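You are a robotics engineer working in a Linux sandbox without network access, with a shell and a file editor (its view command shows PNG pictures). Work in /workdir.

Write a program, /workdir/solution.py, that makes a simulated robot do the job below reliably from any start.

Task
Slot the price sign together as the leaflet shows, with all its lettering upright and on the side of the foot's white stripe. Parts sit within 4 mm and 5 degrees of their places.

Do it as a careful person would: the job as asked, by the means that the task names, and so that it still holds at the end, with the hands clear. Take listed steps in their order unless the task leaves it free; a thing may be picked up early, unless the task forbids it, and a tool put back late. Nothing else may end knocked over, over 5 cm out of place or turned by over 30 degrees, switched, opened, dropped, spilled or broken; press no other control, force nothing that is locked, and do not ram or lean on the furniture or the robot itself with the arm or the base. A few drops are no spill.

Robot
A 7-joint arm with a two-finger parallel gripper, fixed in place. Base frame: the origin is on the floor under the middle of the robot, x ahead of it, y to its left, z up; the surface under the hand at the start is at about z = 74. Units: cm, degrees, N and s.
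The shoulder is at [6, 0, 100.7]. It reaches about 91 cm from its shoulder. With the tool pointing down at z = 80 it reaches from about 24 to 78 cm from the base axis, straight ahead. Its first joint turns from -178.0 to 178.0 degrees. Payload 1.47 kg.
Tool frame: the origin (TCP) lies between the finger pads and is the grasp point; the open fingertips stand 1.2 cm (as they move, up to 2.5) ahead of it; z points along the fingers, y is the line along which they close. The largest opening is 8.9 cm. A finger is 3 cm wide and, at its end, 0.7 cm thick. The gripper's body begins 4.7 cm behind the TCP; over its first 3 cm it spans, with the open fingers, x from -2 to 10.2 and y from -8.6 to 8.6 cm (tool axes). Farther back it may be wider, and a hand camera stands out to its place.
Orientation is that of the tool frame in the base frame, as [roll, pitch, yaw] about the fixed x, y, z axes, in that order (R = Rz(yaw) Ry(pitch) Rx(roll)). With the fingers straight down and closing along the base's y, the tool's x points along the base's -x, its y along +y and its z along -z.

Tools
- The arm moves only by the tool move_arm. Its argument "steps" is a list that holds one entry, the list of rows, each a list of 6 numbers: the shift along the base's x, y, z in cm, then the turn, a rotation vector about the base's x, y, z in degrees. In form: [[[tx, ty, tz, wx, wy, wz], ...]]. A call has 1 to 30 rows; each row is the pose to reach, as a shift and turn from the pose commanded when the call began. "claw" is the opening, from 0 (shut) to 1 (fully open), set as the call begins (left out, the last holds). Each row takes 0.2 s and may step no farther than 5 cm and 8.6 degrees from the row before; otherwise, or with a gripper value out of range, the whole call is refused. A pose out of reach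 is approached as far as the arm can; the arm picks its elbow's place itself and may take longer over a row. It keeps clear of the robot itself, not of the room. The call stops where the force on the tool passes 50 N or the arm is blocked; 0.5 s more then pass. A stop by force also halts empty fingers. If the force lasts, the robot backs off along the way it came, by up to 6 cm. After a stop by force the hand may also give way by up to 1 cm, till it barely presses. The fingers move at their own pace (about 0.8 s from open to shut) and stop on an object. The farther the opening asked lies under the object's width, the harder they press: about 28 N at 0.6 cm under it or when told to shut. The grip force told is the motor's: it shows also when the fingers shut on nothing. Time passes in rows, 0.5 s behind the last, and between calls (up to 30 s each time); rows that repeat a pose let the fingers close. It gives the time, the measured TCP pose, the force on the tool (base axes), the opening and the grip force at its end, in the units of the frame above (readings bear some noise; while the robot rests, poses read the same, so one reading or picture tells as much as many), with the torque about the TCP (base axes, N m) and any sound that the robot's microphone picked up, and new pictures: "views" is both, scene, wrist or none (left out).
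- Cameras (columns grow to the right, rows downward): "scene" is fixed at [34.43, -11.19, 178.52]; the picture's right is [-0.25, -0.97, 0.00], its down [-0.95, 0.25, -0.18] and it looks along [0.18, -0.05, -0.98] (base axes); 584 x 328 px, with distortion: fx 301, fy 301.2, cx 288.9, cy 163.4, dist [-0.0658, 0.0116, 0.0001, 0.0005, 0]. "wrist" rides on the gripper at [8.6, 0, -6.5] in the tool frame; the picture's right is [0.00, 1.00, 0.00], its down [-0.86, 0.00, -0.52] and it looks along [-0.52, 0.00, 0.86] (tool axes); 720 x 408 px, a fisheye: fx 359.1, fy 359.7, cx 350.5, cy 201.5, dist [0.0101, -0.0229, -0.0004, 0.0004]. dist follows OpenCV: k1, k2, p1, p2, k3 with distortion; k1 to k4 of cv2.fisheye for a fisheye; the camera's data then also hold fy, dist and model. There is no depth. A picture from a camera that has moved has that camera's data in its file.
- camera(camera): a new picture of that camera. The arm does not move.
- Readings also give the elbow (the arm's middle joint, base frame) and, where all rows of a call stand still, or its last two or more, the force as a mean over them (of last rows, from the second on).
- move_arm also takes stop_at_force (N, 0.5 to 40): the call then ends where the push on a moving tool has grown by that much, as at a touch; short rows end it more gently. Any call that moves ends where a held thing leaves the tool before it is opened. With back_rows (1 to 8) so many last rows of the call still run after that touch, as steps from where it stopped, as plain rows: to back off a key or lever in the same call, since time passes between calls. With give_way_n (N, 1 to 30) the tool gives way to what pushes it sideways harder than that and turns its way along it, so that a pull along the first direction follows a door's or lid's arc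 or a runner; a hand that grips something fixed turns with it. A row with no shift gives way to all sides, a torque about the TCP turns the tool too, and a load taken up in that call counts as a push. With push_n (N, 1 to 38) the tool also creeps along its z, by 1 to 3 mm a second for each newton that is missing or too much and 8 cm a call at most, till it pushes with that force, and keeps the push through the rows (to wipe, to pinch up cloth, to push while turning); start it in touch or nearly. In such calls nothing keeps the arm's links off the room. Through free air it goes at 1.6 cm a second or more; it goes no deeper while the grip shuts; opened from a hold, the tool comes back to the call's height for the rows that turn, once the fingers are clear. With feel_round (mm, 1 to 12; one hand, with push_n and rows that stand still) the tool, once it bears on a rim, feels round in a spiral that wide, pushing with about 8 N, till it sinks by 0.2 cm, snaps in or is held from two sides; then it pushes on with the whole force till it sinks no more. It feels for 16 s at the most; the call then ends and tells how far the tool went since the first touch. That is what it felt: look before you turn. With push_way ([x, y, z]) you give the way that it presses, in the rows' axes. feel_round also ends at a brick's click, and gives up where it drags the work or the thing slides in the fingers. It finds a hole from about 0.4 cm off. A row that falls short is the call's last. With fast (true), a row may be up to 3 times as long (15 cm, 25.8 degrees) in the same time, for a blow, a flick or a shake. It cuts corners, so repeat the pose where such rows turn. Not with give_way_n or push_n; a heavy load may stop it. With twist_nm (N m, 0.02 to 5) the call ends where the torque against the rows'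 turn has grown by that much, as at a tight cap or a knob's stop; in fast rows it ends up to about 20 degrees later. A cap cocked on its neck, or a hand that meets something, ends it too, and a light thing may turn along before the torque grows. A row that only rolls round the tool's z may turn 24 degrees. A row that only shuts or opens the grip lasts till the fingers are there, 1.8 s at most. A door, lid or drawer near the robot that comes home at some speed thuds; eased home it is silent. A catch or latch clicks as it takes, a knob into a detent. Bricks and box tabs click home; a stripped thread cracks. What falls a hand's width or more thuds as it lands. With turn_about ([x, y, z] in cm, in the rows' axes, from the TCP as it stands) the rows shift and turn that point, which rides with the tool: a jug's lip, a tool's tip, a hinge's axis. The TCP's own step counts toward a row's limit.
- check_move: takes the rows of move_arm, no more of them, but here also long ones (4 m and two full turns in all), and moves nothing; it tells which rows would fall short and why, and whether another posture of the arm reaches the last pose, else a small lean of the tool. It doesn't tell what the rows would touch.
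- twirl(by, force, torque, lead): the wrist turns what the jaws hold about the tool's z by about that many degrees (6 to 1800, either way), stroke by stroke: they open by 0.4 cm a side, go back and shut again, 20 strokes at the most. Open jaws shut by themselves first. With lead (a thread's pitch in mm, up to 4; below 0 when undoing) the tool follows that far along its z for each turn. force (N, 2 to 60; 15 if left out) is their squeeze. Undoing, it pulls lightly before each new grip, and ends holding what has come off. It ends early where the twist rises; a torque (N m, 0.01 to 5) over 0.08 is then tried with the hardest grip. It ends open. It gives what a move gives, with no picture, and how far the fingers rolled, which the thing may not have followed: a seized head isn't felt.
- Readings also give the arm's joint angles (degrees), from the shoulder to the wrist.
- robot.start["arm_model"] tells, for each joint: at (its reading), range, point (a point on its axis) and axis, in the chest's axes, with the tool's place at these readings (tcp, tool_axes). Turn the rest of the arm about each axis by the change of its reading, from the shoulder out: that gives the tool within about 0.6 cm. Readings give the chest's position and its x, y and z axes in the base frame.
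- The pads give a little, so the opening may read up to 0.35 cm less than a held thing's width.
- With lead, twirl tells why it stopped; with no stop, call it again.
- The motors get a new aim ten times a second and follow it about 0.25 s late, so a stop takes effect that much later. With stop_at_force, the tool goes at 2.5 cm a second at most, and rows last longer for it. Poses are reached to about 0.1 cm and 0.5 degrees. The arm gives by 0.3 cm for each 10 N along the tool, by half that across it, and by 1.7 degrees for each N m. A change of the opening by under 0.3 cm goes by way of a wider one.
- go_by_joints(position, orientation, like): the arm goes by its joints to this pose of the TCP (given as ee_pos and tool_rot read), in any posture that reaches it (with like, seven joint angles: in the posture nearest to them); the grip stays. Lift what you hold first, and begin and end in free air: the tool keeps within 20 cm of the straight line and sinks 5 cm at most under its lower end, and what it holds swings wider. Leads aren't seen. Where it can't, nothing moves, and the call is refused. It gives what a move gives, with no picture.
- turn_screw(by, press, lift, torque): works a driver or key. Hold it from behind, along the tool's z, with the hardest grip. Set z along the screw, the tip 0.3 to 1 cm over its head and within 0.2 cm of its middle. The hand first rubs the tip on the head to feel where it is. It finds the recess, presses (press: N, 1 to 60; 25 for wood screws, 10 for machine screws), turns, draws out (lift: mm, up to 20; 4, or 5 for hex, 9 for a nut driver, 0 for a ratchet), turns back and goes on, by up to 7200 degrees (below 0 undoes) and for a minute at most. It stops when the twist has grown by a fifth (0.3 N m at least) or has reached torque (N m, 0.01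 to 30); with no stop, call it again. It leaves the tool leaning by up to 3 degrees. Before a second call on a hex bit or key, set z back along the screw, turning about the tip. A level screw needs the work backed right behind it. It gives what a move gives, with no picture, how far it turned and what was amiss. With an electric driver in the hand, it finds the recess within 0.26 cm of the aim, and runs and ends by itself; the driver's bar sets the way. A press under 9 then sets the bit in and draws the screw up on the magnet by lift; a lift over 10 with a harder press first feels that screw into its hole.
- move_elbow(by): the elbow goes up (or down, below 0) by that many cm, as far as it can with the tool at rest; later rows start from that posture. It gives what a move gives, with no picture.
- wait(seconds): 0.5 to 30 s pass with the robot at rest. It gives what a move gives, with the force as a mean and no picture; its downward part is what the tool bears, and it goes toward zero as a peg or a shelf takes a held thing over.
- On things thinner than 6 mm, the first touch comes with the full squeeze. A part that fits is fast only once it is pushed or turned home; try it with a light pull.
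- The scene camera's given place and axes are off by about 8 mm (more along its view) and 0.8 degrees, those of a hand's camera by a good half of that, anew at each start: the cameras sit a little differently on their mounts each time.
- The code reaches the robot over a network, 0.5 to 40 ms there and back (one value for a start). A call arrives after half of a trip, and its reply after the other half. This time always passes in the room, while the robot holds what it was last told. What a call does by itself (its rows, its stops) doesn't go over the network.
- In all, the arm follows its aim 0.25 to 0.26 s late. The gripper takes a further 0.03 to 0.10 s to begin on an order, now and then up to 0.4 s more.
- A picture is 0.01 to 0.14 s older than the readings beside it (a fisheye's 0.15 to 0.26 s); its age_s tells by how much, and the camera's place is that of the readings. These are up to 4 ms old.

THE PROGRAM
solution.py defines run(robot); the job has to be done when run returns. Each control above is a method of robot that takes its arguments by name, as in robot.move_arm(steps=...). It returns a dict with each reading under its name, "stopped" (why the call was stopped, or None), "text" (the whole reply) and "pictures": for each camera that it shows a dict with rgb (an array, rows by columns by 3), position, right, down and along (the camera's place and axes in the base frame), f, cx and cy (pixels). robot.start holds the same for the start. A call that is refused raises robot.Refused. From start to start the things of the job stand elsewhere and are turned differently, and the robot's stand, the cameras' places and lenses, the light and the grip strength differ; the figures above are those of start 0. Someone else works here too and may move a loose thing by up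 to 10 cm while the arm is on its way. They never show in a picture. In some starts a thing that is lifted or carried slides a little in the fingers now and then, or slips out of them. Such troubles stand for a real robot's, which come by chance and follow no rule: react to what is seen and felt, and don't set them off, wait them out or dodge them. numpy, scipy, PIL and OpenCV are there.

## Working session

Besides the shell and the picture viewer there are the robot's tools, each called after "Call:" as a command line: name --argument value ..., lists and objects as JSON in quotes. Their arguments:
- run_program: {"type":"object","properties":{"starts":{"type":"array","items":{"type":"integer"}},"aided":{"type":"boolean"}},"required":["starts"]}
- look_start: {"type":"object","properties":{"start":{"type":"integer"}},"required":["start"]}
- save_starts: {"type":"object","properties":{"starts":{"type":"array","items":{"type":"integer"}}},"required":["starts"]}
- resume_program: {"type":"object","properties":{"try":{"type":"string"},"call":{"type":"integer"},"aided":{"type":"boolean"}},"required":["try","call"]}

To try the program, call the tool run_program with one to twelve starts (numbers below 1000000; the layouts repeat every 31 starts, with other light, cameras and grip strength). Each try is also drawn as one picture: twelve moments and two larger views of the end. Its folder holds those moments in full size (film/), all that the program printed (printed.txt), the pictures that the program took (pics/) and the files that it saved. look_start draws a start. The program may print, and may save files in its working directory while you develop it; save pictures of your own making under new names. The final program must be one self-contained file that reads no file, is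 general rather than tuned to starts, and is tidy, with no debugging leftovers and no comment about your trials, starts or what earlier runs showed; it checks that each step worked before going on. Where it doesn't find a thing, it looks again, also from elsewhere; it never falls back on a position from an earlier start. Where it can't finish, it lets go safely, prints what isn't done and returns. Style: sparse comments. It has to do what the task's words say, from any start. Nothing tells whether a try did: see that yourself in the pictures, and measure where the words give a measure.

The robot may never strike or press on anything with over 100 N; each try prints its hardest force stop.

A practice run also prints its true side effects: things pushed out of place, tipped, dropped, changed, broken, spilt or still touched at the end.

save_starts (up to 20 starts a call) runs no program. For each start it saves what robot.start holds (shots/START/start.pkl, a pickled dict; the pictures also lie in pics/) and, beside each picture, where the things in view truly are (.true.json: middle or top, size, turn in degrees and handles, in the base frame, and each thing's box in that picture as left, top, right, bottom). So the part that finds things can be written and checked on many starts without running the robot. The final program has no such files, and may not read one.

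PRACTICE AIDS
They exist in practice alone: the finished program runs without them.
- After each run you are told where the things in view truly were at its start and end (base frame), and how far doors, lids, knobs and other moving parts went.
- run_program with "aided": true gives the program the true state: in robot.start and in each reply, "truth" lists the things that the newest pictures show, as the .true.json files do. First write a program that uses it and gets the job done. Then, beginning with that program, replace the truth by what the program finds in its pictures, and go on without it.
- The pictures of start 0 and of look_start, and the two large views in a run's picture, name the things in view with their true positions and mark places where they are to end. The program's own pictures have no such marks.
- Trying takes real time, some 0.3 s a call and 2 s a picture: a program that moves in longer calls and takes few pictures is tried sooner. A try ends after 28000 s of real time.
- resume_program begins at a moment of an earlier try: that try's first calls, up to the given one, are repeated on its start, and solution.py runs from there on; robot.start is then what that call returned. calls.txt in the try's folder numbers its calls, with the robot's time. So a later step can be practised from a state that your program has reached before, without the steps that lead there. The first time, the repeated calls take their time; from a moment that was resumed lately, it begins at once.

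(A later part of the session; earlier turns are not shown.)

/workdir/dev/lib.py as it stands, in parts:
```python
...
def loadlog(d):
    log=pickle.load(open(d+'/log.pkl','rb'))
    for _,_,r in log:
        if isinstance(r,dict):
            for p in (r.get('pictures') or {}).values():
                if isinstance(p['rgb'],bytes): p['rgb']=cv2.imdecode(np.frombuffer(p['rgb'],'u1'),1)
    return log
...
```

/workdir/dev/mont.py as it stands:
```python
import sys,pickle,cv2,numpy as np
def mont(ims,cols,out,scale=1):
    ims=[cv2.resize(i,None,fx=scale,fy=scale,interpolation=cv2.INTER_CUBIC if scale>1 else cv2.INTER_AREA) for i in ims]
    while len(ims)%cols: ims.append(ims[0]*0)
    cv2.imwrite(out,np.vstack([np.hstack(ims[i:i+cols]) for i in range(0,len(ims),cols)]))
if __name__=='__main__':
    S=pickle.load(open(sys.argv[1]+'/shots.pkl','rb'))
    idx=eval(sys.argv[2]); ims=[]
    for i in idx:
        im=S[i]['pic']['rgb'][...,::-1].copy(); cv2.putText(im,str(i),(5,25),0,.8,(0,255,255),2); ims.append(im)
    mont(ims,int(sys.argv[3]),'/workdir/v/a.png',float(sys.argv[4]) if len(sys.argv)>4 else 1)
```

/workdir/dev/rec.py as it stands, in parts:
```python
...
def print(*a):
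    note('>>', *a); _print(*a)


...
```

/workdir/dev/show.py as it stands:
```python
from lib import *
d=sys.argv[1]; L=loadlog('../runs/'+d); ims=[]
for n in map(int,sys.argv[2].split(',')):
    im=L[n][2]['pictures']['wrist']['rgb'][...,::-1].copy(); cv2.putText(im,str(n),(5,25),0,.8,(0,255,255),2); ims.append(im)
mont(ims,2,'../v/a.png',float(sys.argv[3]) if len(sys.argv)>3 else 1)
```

```bash
cd /workdir; for s in 9 13; do echo == $s; grep -v '^   #' runs/014_start$s/trace.txt | grep -v '^sign cost\|^mount' | sed 's/.*header., \(.*\)/survey \1/; s/array//g' | cut -c1-210 | sed -n '/left the tool/,$p' | head -48; done; cd dev; python3 - <<'E'
from lib import *
for s in (9,13):
    L=loadlog(f'../runs/014_start{s}'); print([n for n,(a,b,r) in enumerate(L) if isinstance(r,dict) and r.get('pictures')])
E
```

```text
== 9
>> Trouble: the arm was stopped: the held thing left the tool; the commanded pose is now the measured one 135.9
survey (([ 37.83, -22.77,  76.28]), 154)), ('upright', (([ 65.47, -22.27,  83.83]), -101)), ('upright', (([ 55.56, -45.31,  75.13]), 83)), ('upright', (([ 57.2 , -55.29,  75.13]), 66))]
plan upright 1.15 [ 0.   -0.71  0.71] [-0.    1.89 -4.  ] [0. 0. 0.] 4.8 [ -59.47   38.93   12.51  105.63   85.02   22.48 -122.94]
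hover [-0.1  -0.06 -0.  ] 0.11495461353316429
held upright [ 0.05 -0.07  0.03 -0.01 -0.39  0.01] 114 0.97 1.00 px 2.4
held upright [-0.26  0.12  0.08  0.08  1.89 -0.05] 117 0.99 1.00 px 5.7
SLID (np.float64(0.3014226558280466), np.float64(1.8912538539581223))
sign [ 0.02 -0.03  0.    0.    0.    0.1 ] 359 0.95 0.96
lower [ 0.   -0.1   1.67] [ 0.1  0.8 -0.1] True
  push [-0.92  1.02  3.3 ]
lower [-0.03 -0.09  1.53] [-0.2 -0.4 -0.3] True
  push [ 0.12  0.45 -0.67]
held upright [ 0.06 -0.   -0.03 -0.14 -0.65  0.19] 111 0.96 1.00 px 1.4
lower [ 0.   -0.09  0.69] [ 0.3 -0.4 -1. ] False
lower [ 0.12 -0.06  0.15] [0.7 1.1 0.5] True
foot [ 66.25 -18.4   75.43] -100.9
inspect upright [-0.01 -0.03  0.09  0.64  0.09  1.61] 244 0.92 1.00
inspect upright [-0.02 -0.08  0.12  0.69  0.05 -0.19] 184 0.87 1.00
plan upright 1.17 [ 0.   -0.71  0.71] [-0.    1.89 -4.  ] [0. 0. 0.] 4.8 [ -37.24   49.7   -15.58   89.25   97.54   25.13 -106.65]
hover [ 0.   -0.01  0.  ] 0.05382024662864436
held upright [ 0.01 -0.04 -0.01 -0.19 -0.57  0.16] 115 0.97 1.00 px 2.2
>> Trouble: the arm was stopped: stopped in row 6: the held thing left the tool; the commanded pose is now the measured one 226.1
survey (([ 37.84, -22.74,  76.28]), 154)), ('upright', (([ 65.47, -22.23,  83.83]), -101)), ('upright', (([ 64.04, -29.59,  83.83]), -101)), ('upright', (([ 55.44, -46.88,  75.13]), 64))]
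plan upright 0.81 [ 0.   -0.71  0.71] [-0.    1.89 -4.  ] [0. 0. 0.] 4.8 [-57.63  44.92  -0.17 110.65 -55.15 -26.79  28.77]
hover [-0.    0.04 -0.  ] 0.3472888289062193
held upright [ 0.12 -0.12  2.3   0.03 -4.88 -0.08] 134 0.41 1.00 px 59.5
held upright [-0.21  0.05  1.36  0.09  0.97 -0.09] 122 0.65 1.00 px 30.9
sign [ 0.11 -0.11  0.   -0.   -0.   -0.07] 580 0.98 0.96
lower [-0.04 -0.1   1.69] [-0.2 -1.1 -0.8] True
  push [-0.55 -1.2   3.01]
lower [-0.04 -0.12  1.65] [ 0.1 -1.4  0.3] True
  push [-0.91 -0.99  4.42]
held upright [ 0.36  0.01  1.01  0.05  9.18 -0.03] 105 0.32 1.00 px 26.7
lower [-0.13 -0.11  1.64] [-0.4 -0.1  0.5] True
  push [-1.24  0.2   5.59]
lower [-0.15 -0.13  1.64] [ 1.4 -1.3  0.1] True
  push [-1.01  0.07  4.8 ]
held upright [-0.12  0.07  1.3   0.14 -0.59 -0.12] 125 0.59 1.00 px 30.2
sign [-0.08  0.   -0.    0.   -0.    0.11] 583 0.95 0.96
lower [ 0.03 -0.15  1.64] [-1.1 -0.4  0.7] True
  push [-1.67  0.37  4.48]
lower [ 0.06 -0.14  1.64] [-0.2  0.  -0.4] True
  push [-1.32  0.09  4.74]
held upright [-0.46  0.04  0.92  0.05  1.55 -0.05] 106 0.40 1.00 px 17.7
lower [ 0.06 -0.14  1.61] [ 0.  -0.8  1.3] True
  push [-0.03 -0.09  4.67]
held upright [-0.18  0.04  1.13  0.1   0.03 -0.08] 117 0.57 1.00 px 25.6
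sign [ 0.22 -0.19  0.   -0.   -0.   -0.29] 585 0.93 0.96
== 13
>> Trouble: the arm was stopped: stopped in row 6: the held thing left the tool; the commanded pose is now the measured one 146.8
survey (([ 36.79, -17.77,  76.25]), 50)), ('upright', (([ 63.51, -36.76,  75.1 ]), 83)), ('upright', (([ 61.28, -13.47,  83.8 ]), 92)), ('upright', (([ 52.85, -50.32,  75.1 ]), 95))]
plan upright 1.07 [ 0.   -0.71  0.71] [-0.    1.89 -4.  ] [0. 0. 0.] 4.8 [ -68.8    45.8    13.07   94.43   60.84   36.03 -115.39]
hover [0.17 0.05 0.  ] 0.13161709491339205
held upright [ 0.03  0.07 -0.05  0.1  -0.3  -0.09] 111 1.00 1.00 px 2.3
held upright [  0.11   0.43  -3.21  -0.24 -24.89   0.22] 108 0.62 0.98 px 33.2
SLID (np.float64(3.551303986108161), np.float64(16.896578242548514))
sign [ 0.12  0.01  0.    0.   -0.   -0.01] 365 0.90 1.00
lower [ 0.09 -0.09  2.19] [ 0.2  0.4 -0.9] True
  push [-0.58  0.77  4.96]
lower [ 0.15 -0.04  2.16] [-0.2 -0.5  1.8] True
  push [-0.14 -0.24  3.33]
held upright [-1.08 -0.44  2.09 -0.69 13.68  0.5 ] 94 0.72 1.00 px 36.4
SLID (np.float64(2.3916907307645463), np.float64(13.70776394910637))
lower [-0.02 -0.38  1.06] [-0.2  0.7  1.5] True
  push [-0.07  0.84  4.45]
lower [ 0.  -0.4  1. ] [0.5 0.7 2.4] True
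  push [-0.35  0.9   5.63]
lower [-0.06 -0.33  0.95] [ 0.  -0.1  0. ] True
  push [ 1.86 -0.34  4.54]
held upright [-0.3  -0.   -0.13  0.23  7.31 -0.14] 103 0.73 0.97 px 9.3
SLID (np.float64(0.32375299405720215), np.float64(7.314593928002231))
sign [ 0.07  0.03  0.   -0.   -0.    0.13] 348 0.92 1.00
lower [ 0.13 -0.03  1.52] [0.4 1.  1.1] True
  push [0.08 0.62 4.31]
lower [ 0.27 -0.03  1.49] [1.6 0.2 0.5] True
  push [ 0.84 -0.18  4.62]
held upright [ 0.09  0.03 -0.06  0.14  1.38 -0.1 ] 95 0.71 0.99 px 4.3
SLID (np.float64(0.10849495730008918), np.float64(1.3942558283708504))
lower [-0.03 -0.03  1.49] [ 0.9 -0.1  0.4] True
  push [1.21 0.11 4.47]
held upright [-0.27  0.02  0.33  0.25  4.94 -0.31] 100 0.73 0.98 px 5.2
SLID (np.float64(0.4281650176438816), np.float64(4.959058908189716))
sign [-0.04  0.02  0.    0.   -0.   -0.06] 235 0.99 1.00
lower [ 0.12 -0.01  1.58] [0.  0.3 0.7] True
  push [ 0.28 -0.37  4.59]
lower [ 0.24 -0.02  1.58] [ 0.6 -0.7  1.5] True
  push [0.88 0.41 5.51]
held upright [-0.46 -0.08 -0.21 -0.27  4.21  0.46] 96 0.86 0.99 px 10.2
SLID (np.float64(0.5109055861875019), np.float64(4.246181885996448))
lower [-0.34  0.03  2.1 ] [1.  0.  1.9] True
  push [0.36 0.4  5.71]
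held upright [  0.22   0.02  -0.29   0.07 -12.22  -0.04] 99 0.66 0.99 px 11.8
SLID (np.float64(0.6752710772815455), np.float64(4.218729234742628))
sign [ 0.01 -0.    0.    0.   -0.   -0.15] 344 0.94 1.00
lower [ 0.14 -0.01  1.82] [ 0.7 -0.2 -0.4] True
  push [-0.17 -0.44  4.42]
lower [ 0.23 -0.01  1.8 ] [1.  1.  1.5] True
[0, 2, 4, 6, 8, 10, 14, 18, 25, 34, 45, 47, 51, 57, 59, 61, 63, 65, 70, 74, 84, 92, 94, 101, 106, 108, 110, 112, 116, 123, 132, 141, 150, 158, 164, 171, 177, 185, 191, 198, 204, 213, 219, 229, 244, 246, 248, 250, 252, 254, 256, 258]
[0, 2, 4, 6, 8, 10, 14, 18, 22, 32, 45, 48, 57, 62, 64, 66, 68, 70, 75, 79, 89, 101, 111, 117, 126, 132, 142, 151, 153, 155, 157, 159, 161, 163, 165, 168, 170, 172, 174, 176, 178, 180, 182]
```

```bash
cd /workdir/dev; python3 show.py 014_start9 112,116,123,132 0.9; cp ../v/a.png ../v/b.png; python3 show.py 014_start13 70,75,79,89 0.9; python3 -c "
import cv2,numpy as np
cv2.imwrite('../v/a.png',np.vstack([cv2.imread('../v/b.png'),cv2.imread('../v/a.png')]))"; python3 - <<'E'
from lib import *
for s,ns in ((9,(47,59,112,116)),(13,(48,70)),(3,(34,36)),(10,(60,62,102,104)),(11,(107,109,403,405,407))):
    L=loadlog(f'../runs/014_start{s}')
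    for n in ns:
        for m in range(n,n+3):
            r=L[m][2]
            if isinstance(r,dict) and r.get('pictures'):
                print(s,m,[(t['name'][:9],t['centre'],t['yaw'],t['tilt']) for t in r['truth'] if ('upright' in t['name'] and t['tilt']>20) or ('header' in t['name'] and s==11)]); break
E
```

```text
9 47 [('grooved u', [55.3, -45.4, 75.1], -98.0, 90), ('grooved u', [57.2, -55.4, 75.1], -114.0, 90)]
9 59 [('grooved u', [55.5, -45.4, 75.1], -97.0, 90), ('grooved u', [57.2, -55.4, 75.1], -114.0, 90)]
9 112 [('grooved u', [55.4, -46.9, 75.2], -155.0, 90)]
9 116 [('grooved u', [55.4, -46.9, 75.2], -155.0, 90)]
13 48 [('grooved u', [63.5, -36.8, 75.1], -97.0, 90), ('grooved u', [52.6, -51.7, 75.1], -83.0, 90)]
13 70 [('grooved u', [63.5, -36.8, 75.1], -97.0, 90), ('grooved u', [52.9, -50.3, 75.1], -85.0, 90)]
3 35 [('grooved u', [52.4, -40.4, 75.1], -86.0, 90), ('grooved u', [58.2, -46.6, 75.1], -89.0, 90), ('grooved u', [53.3, -54.7, 75.1], -96.0, 90)]
3 37 [('grooved u', [52.4, -40.4, 75.1], -86.0, 90), ('grooved u', [58.2, -46.6, 75.1], -89.0, 90), ('grooved u', [53.3, -54.7, 75.1], -96.0, 90)]
10 60 [('grooved u', [58.9, -51.3, 75.1], -87.0, 90), ('grooved u', [53.2, -57.4, 75.1], -94.0, 90)]
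10 62 [('grooved u', [58.9, -51.3, 75.1], -87.0, 90), ('grooved u', [53.2, -57.4, 75.1], -94.0, 90)]
10 102 [('grooved u', [53.6, -56.6, 75.1], -102.0, 90)]
10 104 [('grooved u', [53.6, -56.6, 75.1], -102.0, 90)]
11 107 [('grooved u', [67.8, -34.0, 75.1], -77.0, 90), ('header ra', [44.1, 5.3, 76.2], -89.0, 0)]
11 109 [('grooved u', [67.8, -34.0, 75.1], -77.0, 90), ('header ra', [44.1, 5.3, 76.2], -89.0, 0)]
11 403 [('header ra', [43.9, 5.4, 76.2], -85.0, 0)]
11 405 [('header ra', [43.9, 5.4, 76.2], -85.0, 0)]
11 407 [('header ra', [43.9, 5.4, 76.2], -85.0, 0)]
```

View /workdir/v/a.png

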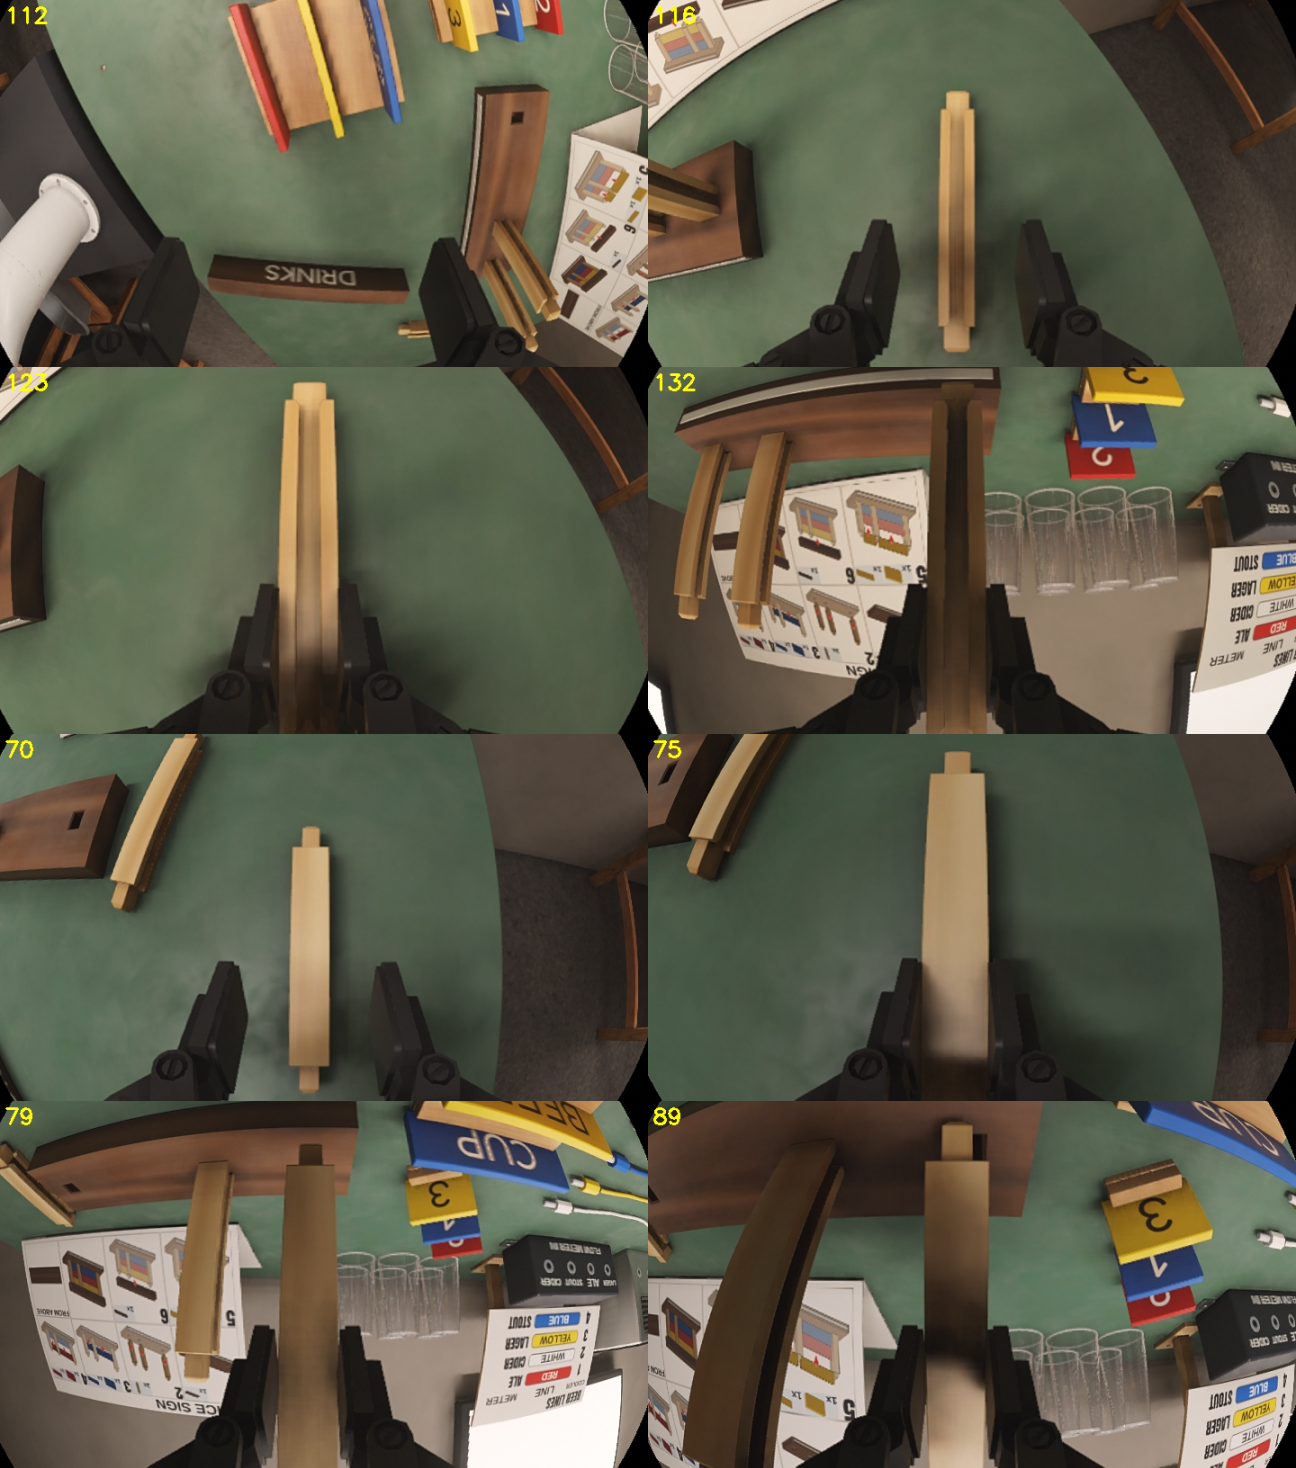

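```bash
cd /workdir && wc -l src/*.py dev/*.py && cat build.sh
```

```text
   112 src/a_geom.py
   225 src/b_view.py
    72 src/c_search.py
   230 src/d_arm.py
   147 src/e_scene.py
   159 src/f_plan.py
   413 src/g_job.py
    93 dev/base.py
    17 dev/c1.py
    25 dev/c2.py
    11 dev/e1.py
    14 dev/e2.py
     9 dev/f1.py
    11 dev/f2.py
    10 dev/h1.py
    47 dev/lib.py
    38 dev/m1.py
    11 dev/mont.py
    62 dev/p1.py
    26 dev/r1.py
    49 dev/rec.py
    17 dev/s1.py
     5 dev/show.py
    12 dev/st.py
    26 dev/t1.py
    19 dev/t2.py
    13 dev/t3.py
    15 dev/t4.py
    26 dev/t5.py
    13 dev/t6.py
     8 dev/truth.py
    38 dev/vis0.py
  1973 total
cd /workdir; cat src/[a-y]*.py dev/rec.py > solution.py; python3 -m py_compile solution.py; rm -rf __pycache__
```

```bash
cd /workdir && cat src/a_geom.py src/b_view.py
```

```text
"""Slot the price sign together: uprights, then blue, red and yellow slats, then the header.

Parts are found with the wrist camera by fitting their edges. Poses are 4x4 matrices in cm.
A part's x runs along the sign, its z is up and its lettering (or stripe) faces its -y.
"""
import itertools
from collections import namedtuple

import cv2
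import numpy as np
from numpy.linalg import inv, norm
from scipy.spatial.transform import Rotation


class Trouble(Exception):
    """A step did not work out."""


def shift(x=0.0, y=0.0, z=0.0):
    pose = np.eye(4)
    pose[:3, 3] = x, y, z
    return pose


def spin(vector):
    pose = np.eye(4)
    pose[:3, :3] = Rotation.from_rotvec(vector, degrees=True).as_matrix()
    return pose


def turn(axis, degrees):
    return spin(np.eye(3)["xyz".index(axis)] * degrees)


def apply(pose, points):
    return points @ pose[:3, :3].T + pose[:3, 3]


def placed(pose, position):
    pose = pose.copy()
    pose[:3, 3] = position
    return pose


def turn_between(a, b):
    return Rotation.from_matrix(b[:3, :3] @ a[:3, :3].T).as_rotvec(degrees=True)


def apart(a, b):
    return norm(a[:3, 3] - b[:3, 3]), norm(turn_between(a, b))


def heading_of(vector):
    return np.degrees(np.arctan2(vector[1], vector[0]))


def grid(*axes):
    return np.stack(np.meshgrid(*axes, indexing="ij"), -1).reshape(-1, len(axes))


class Shape:
    """A box, perhaps with a chamfered tenon at each end, and sample points along its edges."""

    def __init__(self, colour, half, step, tenon=None):
        self.colour, self.half = colour, np.array(half)
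        self.boxes = [self.half]
        self.edges = self.box_edges(self.half, step)
        if tenon:
            stem, tip = np.array(tenon) - [0, 0, 0.3], np.array(tenon) - [0.17, 0.17, 0]
            self.boxes += [stem, tip]
            body, stem, tip = self.edges, self.box_edges(stem, step), self.box_edges(tip, step / 1.5)
            self.edges = np.vstack([body[(body[:, 1, 1] == 0) | (abs(body[:, 0, 1]) > 0.65)],
                                    stem[(stem[:, 1, 2] == 1) & (abs(stem[:, 0, 2]) > half[2] + 0.1)],
                                    tip[tip[:, 1, 2] == 0]])
        self.corners = np.vstack([grid(*[(-h, h) for h in box]) for box in self.boxes])

    @staticmethod
    def box_edges(half, step):
        """Rows of point, direction and the normals of the two faces that meet there."""
        samples = []
        for axis, a, b in itertools.product(range(3), (-1, 1), (-1, 1)):
            along, one, two = np.roll(np.eye(3), -axis, 0)
            for s in np.linspace(0.15 - half[axis], half[axis] - 0.15, max(4, int(2 * half[axis] / step))):
                samples.append([along * s + (one * a + two * b) * half, along, one * a, two * b])
        return np.array(samples)


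FOOT = Shape("wood", (14.5, 4.5, 1.4), 0.5)
UPRIGHT = Shape("wood", (1.2, 1.1, 7.0), 0.25, tenon=(0.6, 0.8, 8.9))
HEADER = Shape("wood", (14.0, 1.5, 2.25), 0.4)
SLAT_HALVES = {"name": (7.05, 0.4, 2.3), "price": (3.05, 0.4, 2.3)}
RESTS = {"name": Shape("wood", (6.45, 7.2, 0.8), 0.3), "price": Shape("wood", (2.45, 7.2, 0.8), 0.3)}
SLOT_PITCH, SLOT_FLOOR = 5.5, 0.6
MORTISES = (4.0, 11.5, -11.5)
BAYS = {"name": -3.75, "price": 7.75}
ROWS = ("blue", "red", "yellow")
TENON = 1.9
TABLE = 74.0
ALONE, DOWN, ABOUT = np.eye(4), turn("y", 180), turn("z", 180)
EYE = shift(8.6, 0.0, -6.5) @ turn("y", -31)


def finger_reach(opening):
    return 1.2 + 1.3 * np.sqrt(max(0.0, 1 - (opening / 8.9) ** 2))


def finger_boxes(tool, opening):
    tip, boxes = finger_reach(opening), []
    for side in (-1, 1):
        boxes.append((tool @ shift(0, side * (opening / 2 + 0.6), tip / 2 - 1.4), (1.65, 0.6, tip / 2 + 1.6)))
        boxes.append((tool @ shift(0, side * (opening / 2 + 1.7), -3.9), (1.9, 1.6, 3.1)))
    return boxes + [(tool @ shift(0, 0, -7.2), (2.4, 8.0, 2.8))]


class Camera:
    """What is learnt about the wrist camera and the table: mount error, colour cast, height."""

    def __init__(self):
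        self.mount = np.eye(4)
        self.table = TABLE
        self.cast = None
        self.back = np.full(len(AREA_Y), 78.0)


class View:
    def __init__(self, camera, picture, tool, opening):
        self.camera, self.tool, self.opening = camera, tool, opening
        self.rgb = picture["rgb"].astype(np.float32)
        self.nominal = shift(*picture["position"])
        axes = np.array([picture["right"], picture["down"], picture["along"]]).T
        self.nominal[:3, :3] = Rotation.from_matrix(axes).as_matrix()
        self.focal = np.array([picture["f"], picture["fy"]])
        self.middle = np.array([picture["cx"], picture["cy"]])
        self.distortion = np.r_[picture["dist"][3::-1], 1.0]
        self.maps = {}

    @property
    def pose(self):
        return self.nominal @ self.camera.mount

    def project(self, points):
        local = apply(inv(self.pose), points)
        radius = np.hypot(local[..., 0], local[..., 1]) + 1e-9
        angle = np.arctan2(radius, local[..., 2])
        bent = angle * np.polyval(self.distortion, np.minimum(angle, 1.3) ** 2)
        return local[..., :2] * (bent / radius)[..., None] * self.focal + self.middle

    def slope(self, points, normals):
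        """Pixels that an edge moves along its normal for each cm that its point moves."""
        moved = self.project(points[:, None] + np.eye(3) * 0.01) - self.project(points)[:, None]
        return (moved * normals[:, None]).sum(2) / 0.01

    def sees(self, points, boxes=()):
        pixels = self.project(points)
        size = np.array(self.rgb.shape[1::-1])
        seen = ((pixels > 3) & (pixels < size - 4)).all(1)
        seen &= norm((pixels - self.middle) / self.focal, axis=1) < 0.97
        for pose, half in finger_boxes(self.tool, self.opening) + list(boxes):
            back = inv(pose)
            start = apply(back, points)
            ray = apply(back, self.pose[:3, 3]) - start + 1e-9
            one, two = (-np.array(half) - start) / ray, (np.array(half) - start) / ray
            enter = np.maximum(np.minimum(one, two).max(1), 0)
            leave = np.minimum(np.maximum(one, two).min(1), 1)
            seen &= (leave - enter) * norm(ray, axis=1) < 0.05
        return seen

    def tones(self):
        """Log red/green, log blue/green and log green."""
        if "tones" not in self.maps:
            red, green, blue = cv2.split(np.log(cv2.GaussianBlur(self.rgb, (0, 0), 0.8) + 5))
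            self.maps["tones"] = cv2.merge([red - green, blue - green, green])
        return self.maps["tones"]

    def likeness(self, colour):
        if colour not in self.maps:
            red, blue, _ = cv2.split(self.tones() - self.camera.cast)
            margin = {
                "wood": np.minimum.reduce([(red - 0.6 * blue - 0.15) * 5, (red - 0.13) * 6, (0.85 - red) * 3,
                                           (blue + 0.6) * 3]),
                "red": (red + 0.7 * np.minimum(blue, 0) - 0.62) * 2.5,
                "yellow": (-blue - np.maximum(red, 0.22) - 0.02) * 4,
                "blue": (blue - 0.6 * np.maximum(red, 0) - 0.21) * 3,
                "table": np.minimum(0.13 - red, 0.2 - abs(blue)) * 8,
            }[colour]
            self.maps[colour] = np.clip(0.5 + margin, 0, 1).astype(np.float32)
        return self.maps[colour]

    def sample(self, image, pixels):
        flat = pixels.reshape(-1, 2).astype(np.float32)
        padded = np.resize(flat, (len(flat) // 256 + 1, 256, 2))
        values = cv2.remap(image, padded, None, cv2.INTER_LINEAR, borderMode=cv2.BORDER_REPLICATE)
        return values.reshape(-1, *image.shape[2:])[:len(flat)].reshape(pixels.shape[:-1] + image.shape[2:])

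    def colour_at(self, colour, points):
        return self.sample(self.likeness(colour), self.project(points))

    def find_edges(self, shape, pose, radius, boxes, outline):
        """Where the shape's edge samples lie in the picture: by its colour's outline, or by any contrast."""
        edges = shape.edges @ pose[:3, :3].T
        points = edges[:, 0] + pose[:3, 3]
        sight = self.pose[:3, 3] - points
        facing = (edges[:, 2:] * sight[:, None]).sum(2) / norm(sight, axis=1)[:, None]
        keep = (facing.max(1) > 0.06) & ((facing.min(1) < 0) | (not outline))
        keep[keep] = self.sees(points[keep], list(boxes) + [(pose, box - 0.03) for box in shape.boxes])
        edges, points = edges[keep], points[keep]
        pixels = self.project(points)
        along = self.project(points + edges[:, 1] * 0.05) - pixels
        along /= norm(along, axis=1)[:, None] + 1e-9
        normals = along[:, ::-1] * [1, -1]
        outward = self.project(points + (edges[:, 2] + edges[:, 3]) * 0.05) - pixels
        normals *= np.where((normals * outward).sum(1) < 0, -1, 1)[:, None]

        steps = np.arange(-radius - 1.5, radius + 1.51, 0.5)
        line = pixels[:, None] + normals[:, None] * steps[:, None]
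        image = self.likeness(shape.colour) if outline else self.rgb
        profile = sum(self.sample(image, line + along[:, None] * k) for k in (-1.5, 0, 1.5)) / 3
        if outline:
            strength = (profile[:, :-4] - profile[:, 4:]) / 0.15
        else:
            strength = norm(profile[:, :-4] - profile[:, 4:], axis=2) / (4 + 0.04 * profile.mean((1, 2)))[:, None]
        steps, rows = steps[2:-2], np.arange(len(points))
        peak = (strength[:, 1:-1] >= strength[:, :-2]) & (strength[:, 1:-1] > strength[:, 2:])
        merit = peak * np.sqrt(np.maximum(strength[:, 1:-1], 0)) * np.exp(-0.5 * (steps[1:-1] / radius) ** 2)
        best = merit.argmax(1) + 1
        left, top, right = (strength[rows, best + k] for k in (-1, 0, 1))
        offset = steps[best] + np.clip(0.25 * (left - right) / (left - 2 * top + right - 1e-6), -0.5, 0.5)
        weight = np.clip(top / 3, 0, 1) * (top > 1) * peak[rows, best - 1]
        on_table = points[:, 2] < self.camera.table + 0.3
        return dict(view=self, points=shape.edges[keep, 0], pixels=pixels + normals * offset[:, None],
                    normals=normals, weight=weight, trust=np.where(on_table, 0.25, 1.0))


def misses(found, pose):
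    view, points = found["view"], apply(pose, found["points"])
    miss = ((found["pixels"] - view.project(points)) * found["normals"]).sum(1)
    return miss, view.slope(points, found["normals"]), points


def motion_rows(slope, points, frame):
    """Change of each miss for a shift (cm) and turn (degrees) about and along the frame's axes."""
    arm = np.cross(points - frame[:3, 3], slope)
    return np.hstack([slope @ frame[:3, :3], np.radians(arm @ frame[:3, :3])])


def nudge(change):
    return shift(*change[:3]) @ spin(change[3:])


class Fit:
    """The pose at which rigidly joined shapes best match the edges in some views.

    pieces are (shape, pose in the whole); freedom is the spread allowed for each shift and turn
    in the axes of `axes`; reach is how far (cm) an edge may lie from where it is expected.
    """

    def __init__(self, pieces, pose, views, freedom, reach, boxes=(), axes=None):
        self.pieces, self.views = pieces, views
        frame = placed(np.eye(4) if axes is None else axes, pose[:3, 3])
        freedom = np.array(freedom, float)
        prior = np.diag(1 / np.maximum(freedom, 1e-5) ** 2)
        change, self.pose = np.zeros(6), pose
        for stage in (reach, reach * 0.6, reach * 0.3, 0, 0):
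            self.found = []
            for view, (shape, place) in itertools.product(views, pieces):
                others = [(self.pose @ p, box - 0.03) for s, p in pieces if p is not place for box in s.boxes]
                scale = view.focal[0] / norm((self.pose @ place)[:3, 3] - view.pose[:3, 3])
                radius = np.clip(round(stage * scale), 3, 40) if stage else max(2, round(0.18 * scale))
                found = view.find_edges(shape, self.pose @ place, radius, others + list(boxes), stage > 0)
                found.update(points=apply(place, found["points"]), spread=radius / 3, leeway=max(1, 0.13 * scale))
                self.found.append(found)
            for _ in range(3):
                matrix, vector = prior.copy(), -prior @ change
                for found in self.found:
                    miss, slope, points = misses(found, self.pose)
                    rows = motion_rows(slope, points, placed(frame, self.pose[:3, 3]))
                    weight = found["weight"] * found["trust"] / (1 + (miss / found["spread"]) ** 2)
                    matrix += rows.T @ (rows * weight[:, None])
                    vector += rows.T @ (miss * weight)
                change += np.linalg.solve(matrix, vector)
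                self.pose = frame @ nudge(change) @ inv(frame) @ pose
        self.change, self.strayed = change, norm(change[:3]) > 3 * reach + 0.3
        self.judge(boxes)

    def judge(self, boxes):
        """match: the least share, over the part's axes, of expected edges that were met. tint: colour agreement."""
        met, expected, tints = np.zeros(3), np.zeros(3), []
        for found in self.found:
            miss, slope, _ = misses(found, self.pose)
            share = (slope @ self.pose[:3, :3]) ** 2
            share *= (found["trust"] / (share.sum(1) + 1e-9))[:, None]
            expected += share.sum(0)
            met += share[(abs(miss) < found["leeway"]) & (found["weight"] > 0)].sum(0)
        self.seen = expected.sum()
        self.match = min([met.sum() / (self.seen + 1e-9)] + list((met + 1) / (expected + 1)))
        for view, (shape, place) in itertools.product(self.views, self.pieces[:1]):
            pose = self.pose @ place
            inside = apply(pose, shape.half * grid(*[np.linspace(-0.85, 0.85, 7 if h > 2 else 2) * min(1, h / 2)
                                                     for h in shape.half]))
            tints.extend(view.colour_at(shape.colour, inside[view.sees(inside, boxes)]))
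        self.tint = float(np.mean(tints)) if tints else 0.0

    @property
    def good(self):
        return self.seen > 25 and self.match > 0.5 and self.tint > 0.55 and not self.strayed

    def pixels_from(self, pose):
        """How far the edges lie, at most, from where this other pose would have them."""
        return max(abs(misses(found, pose)[0] - misses(found, self.pose)[0]).max(initial=0) for found in self.found)

    @property
    def merit(self):
        return self.match * min(self.tint, 0.8) * min(self.seen, 300) ** 0.5


def calibrate(camera, sightings):
    """Adjust the camera's mount, the table's height and the poses of parts lying on it, all together."""
    count = 7 + 3 * len(sightings)
    prior = np.diag(1 / np.r_[0.6, 0.6, 1.0, 0.6, 0.6, 0.6, 1.0, np.full(count - 7, 50.0)] ** 2)
    for _ in range(4):
        so_far = np.r_[camera.mount[:3, 3], turn_between(np.eye(4), camera.mount), camera.table - TABLE]
        matrix, vector = prior.copy(), -prior @ np.r_[so_far, np.zeros(count - 7)]
        for i, (part, edges) in enumerate(sightings):
            for found in edges:
                miss, slope, points = misses(found, part.pose)
                rows = np.zeros((len(miss), count))
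                rows[:, :6] = -motion_rows(slope, points, found["view"].pose)
                own = motion_rows(slope, points, shift(*part.pose[:3, 3]))
                rows[:, 6], rows[:, 7 + 3 * i:10 + 3 * i] = own[:, 2], own[:, [0, 1, 5]]
                weight = found["weight"] * found["trust"] / (1 + (miss / max(0.5, np.median(abs(miss)))) ** 2)
                matrix += rows.T @ (rows * weight[:, None])
                vector += rows.T @ (miss * weight)
        change = np.linalg.solve(matrix, vector)
        camera.mount = camera.mount @ nudge(change[:6])
        camera.table += change[6]
        for (part, _), (x, y, yaw) in zip(sightings, change[7:].reshape(-1, 3)):
            part.pose = placed(turn("z", yaw) @ part.pose, part.pose[:3, 3] + [x, y, change[6]])
```

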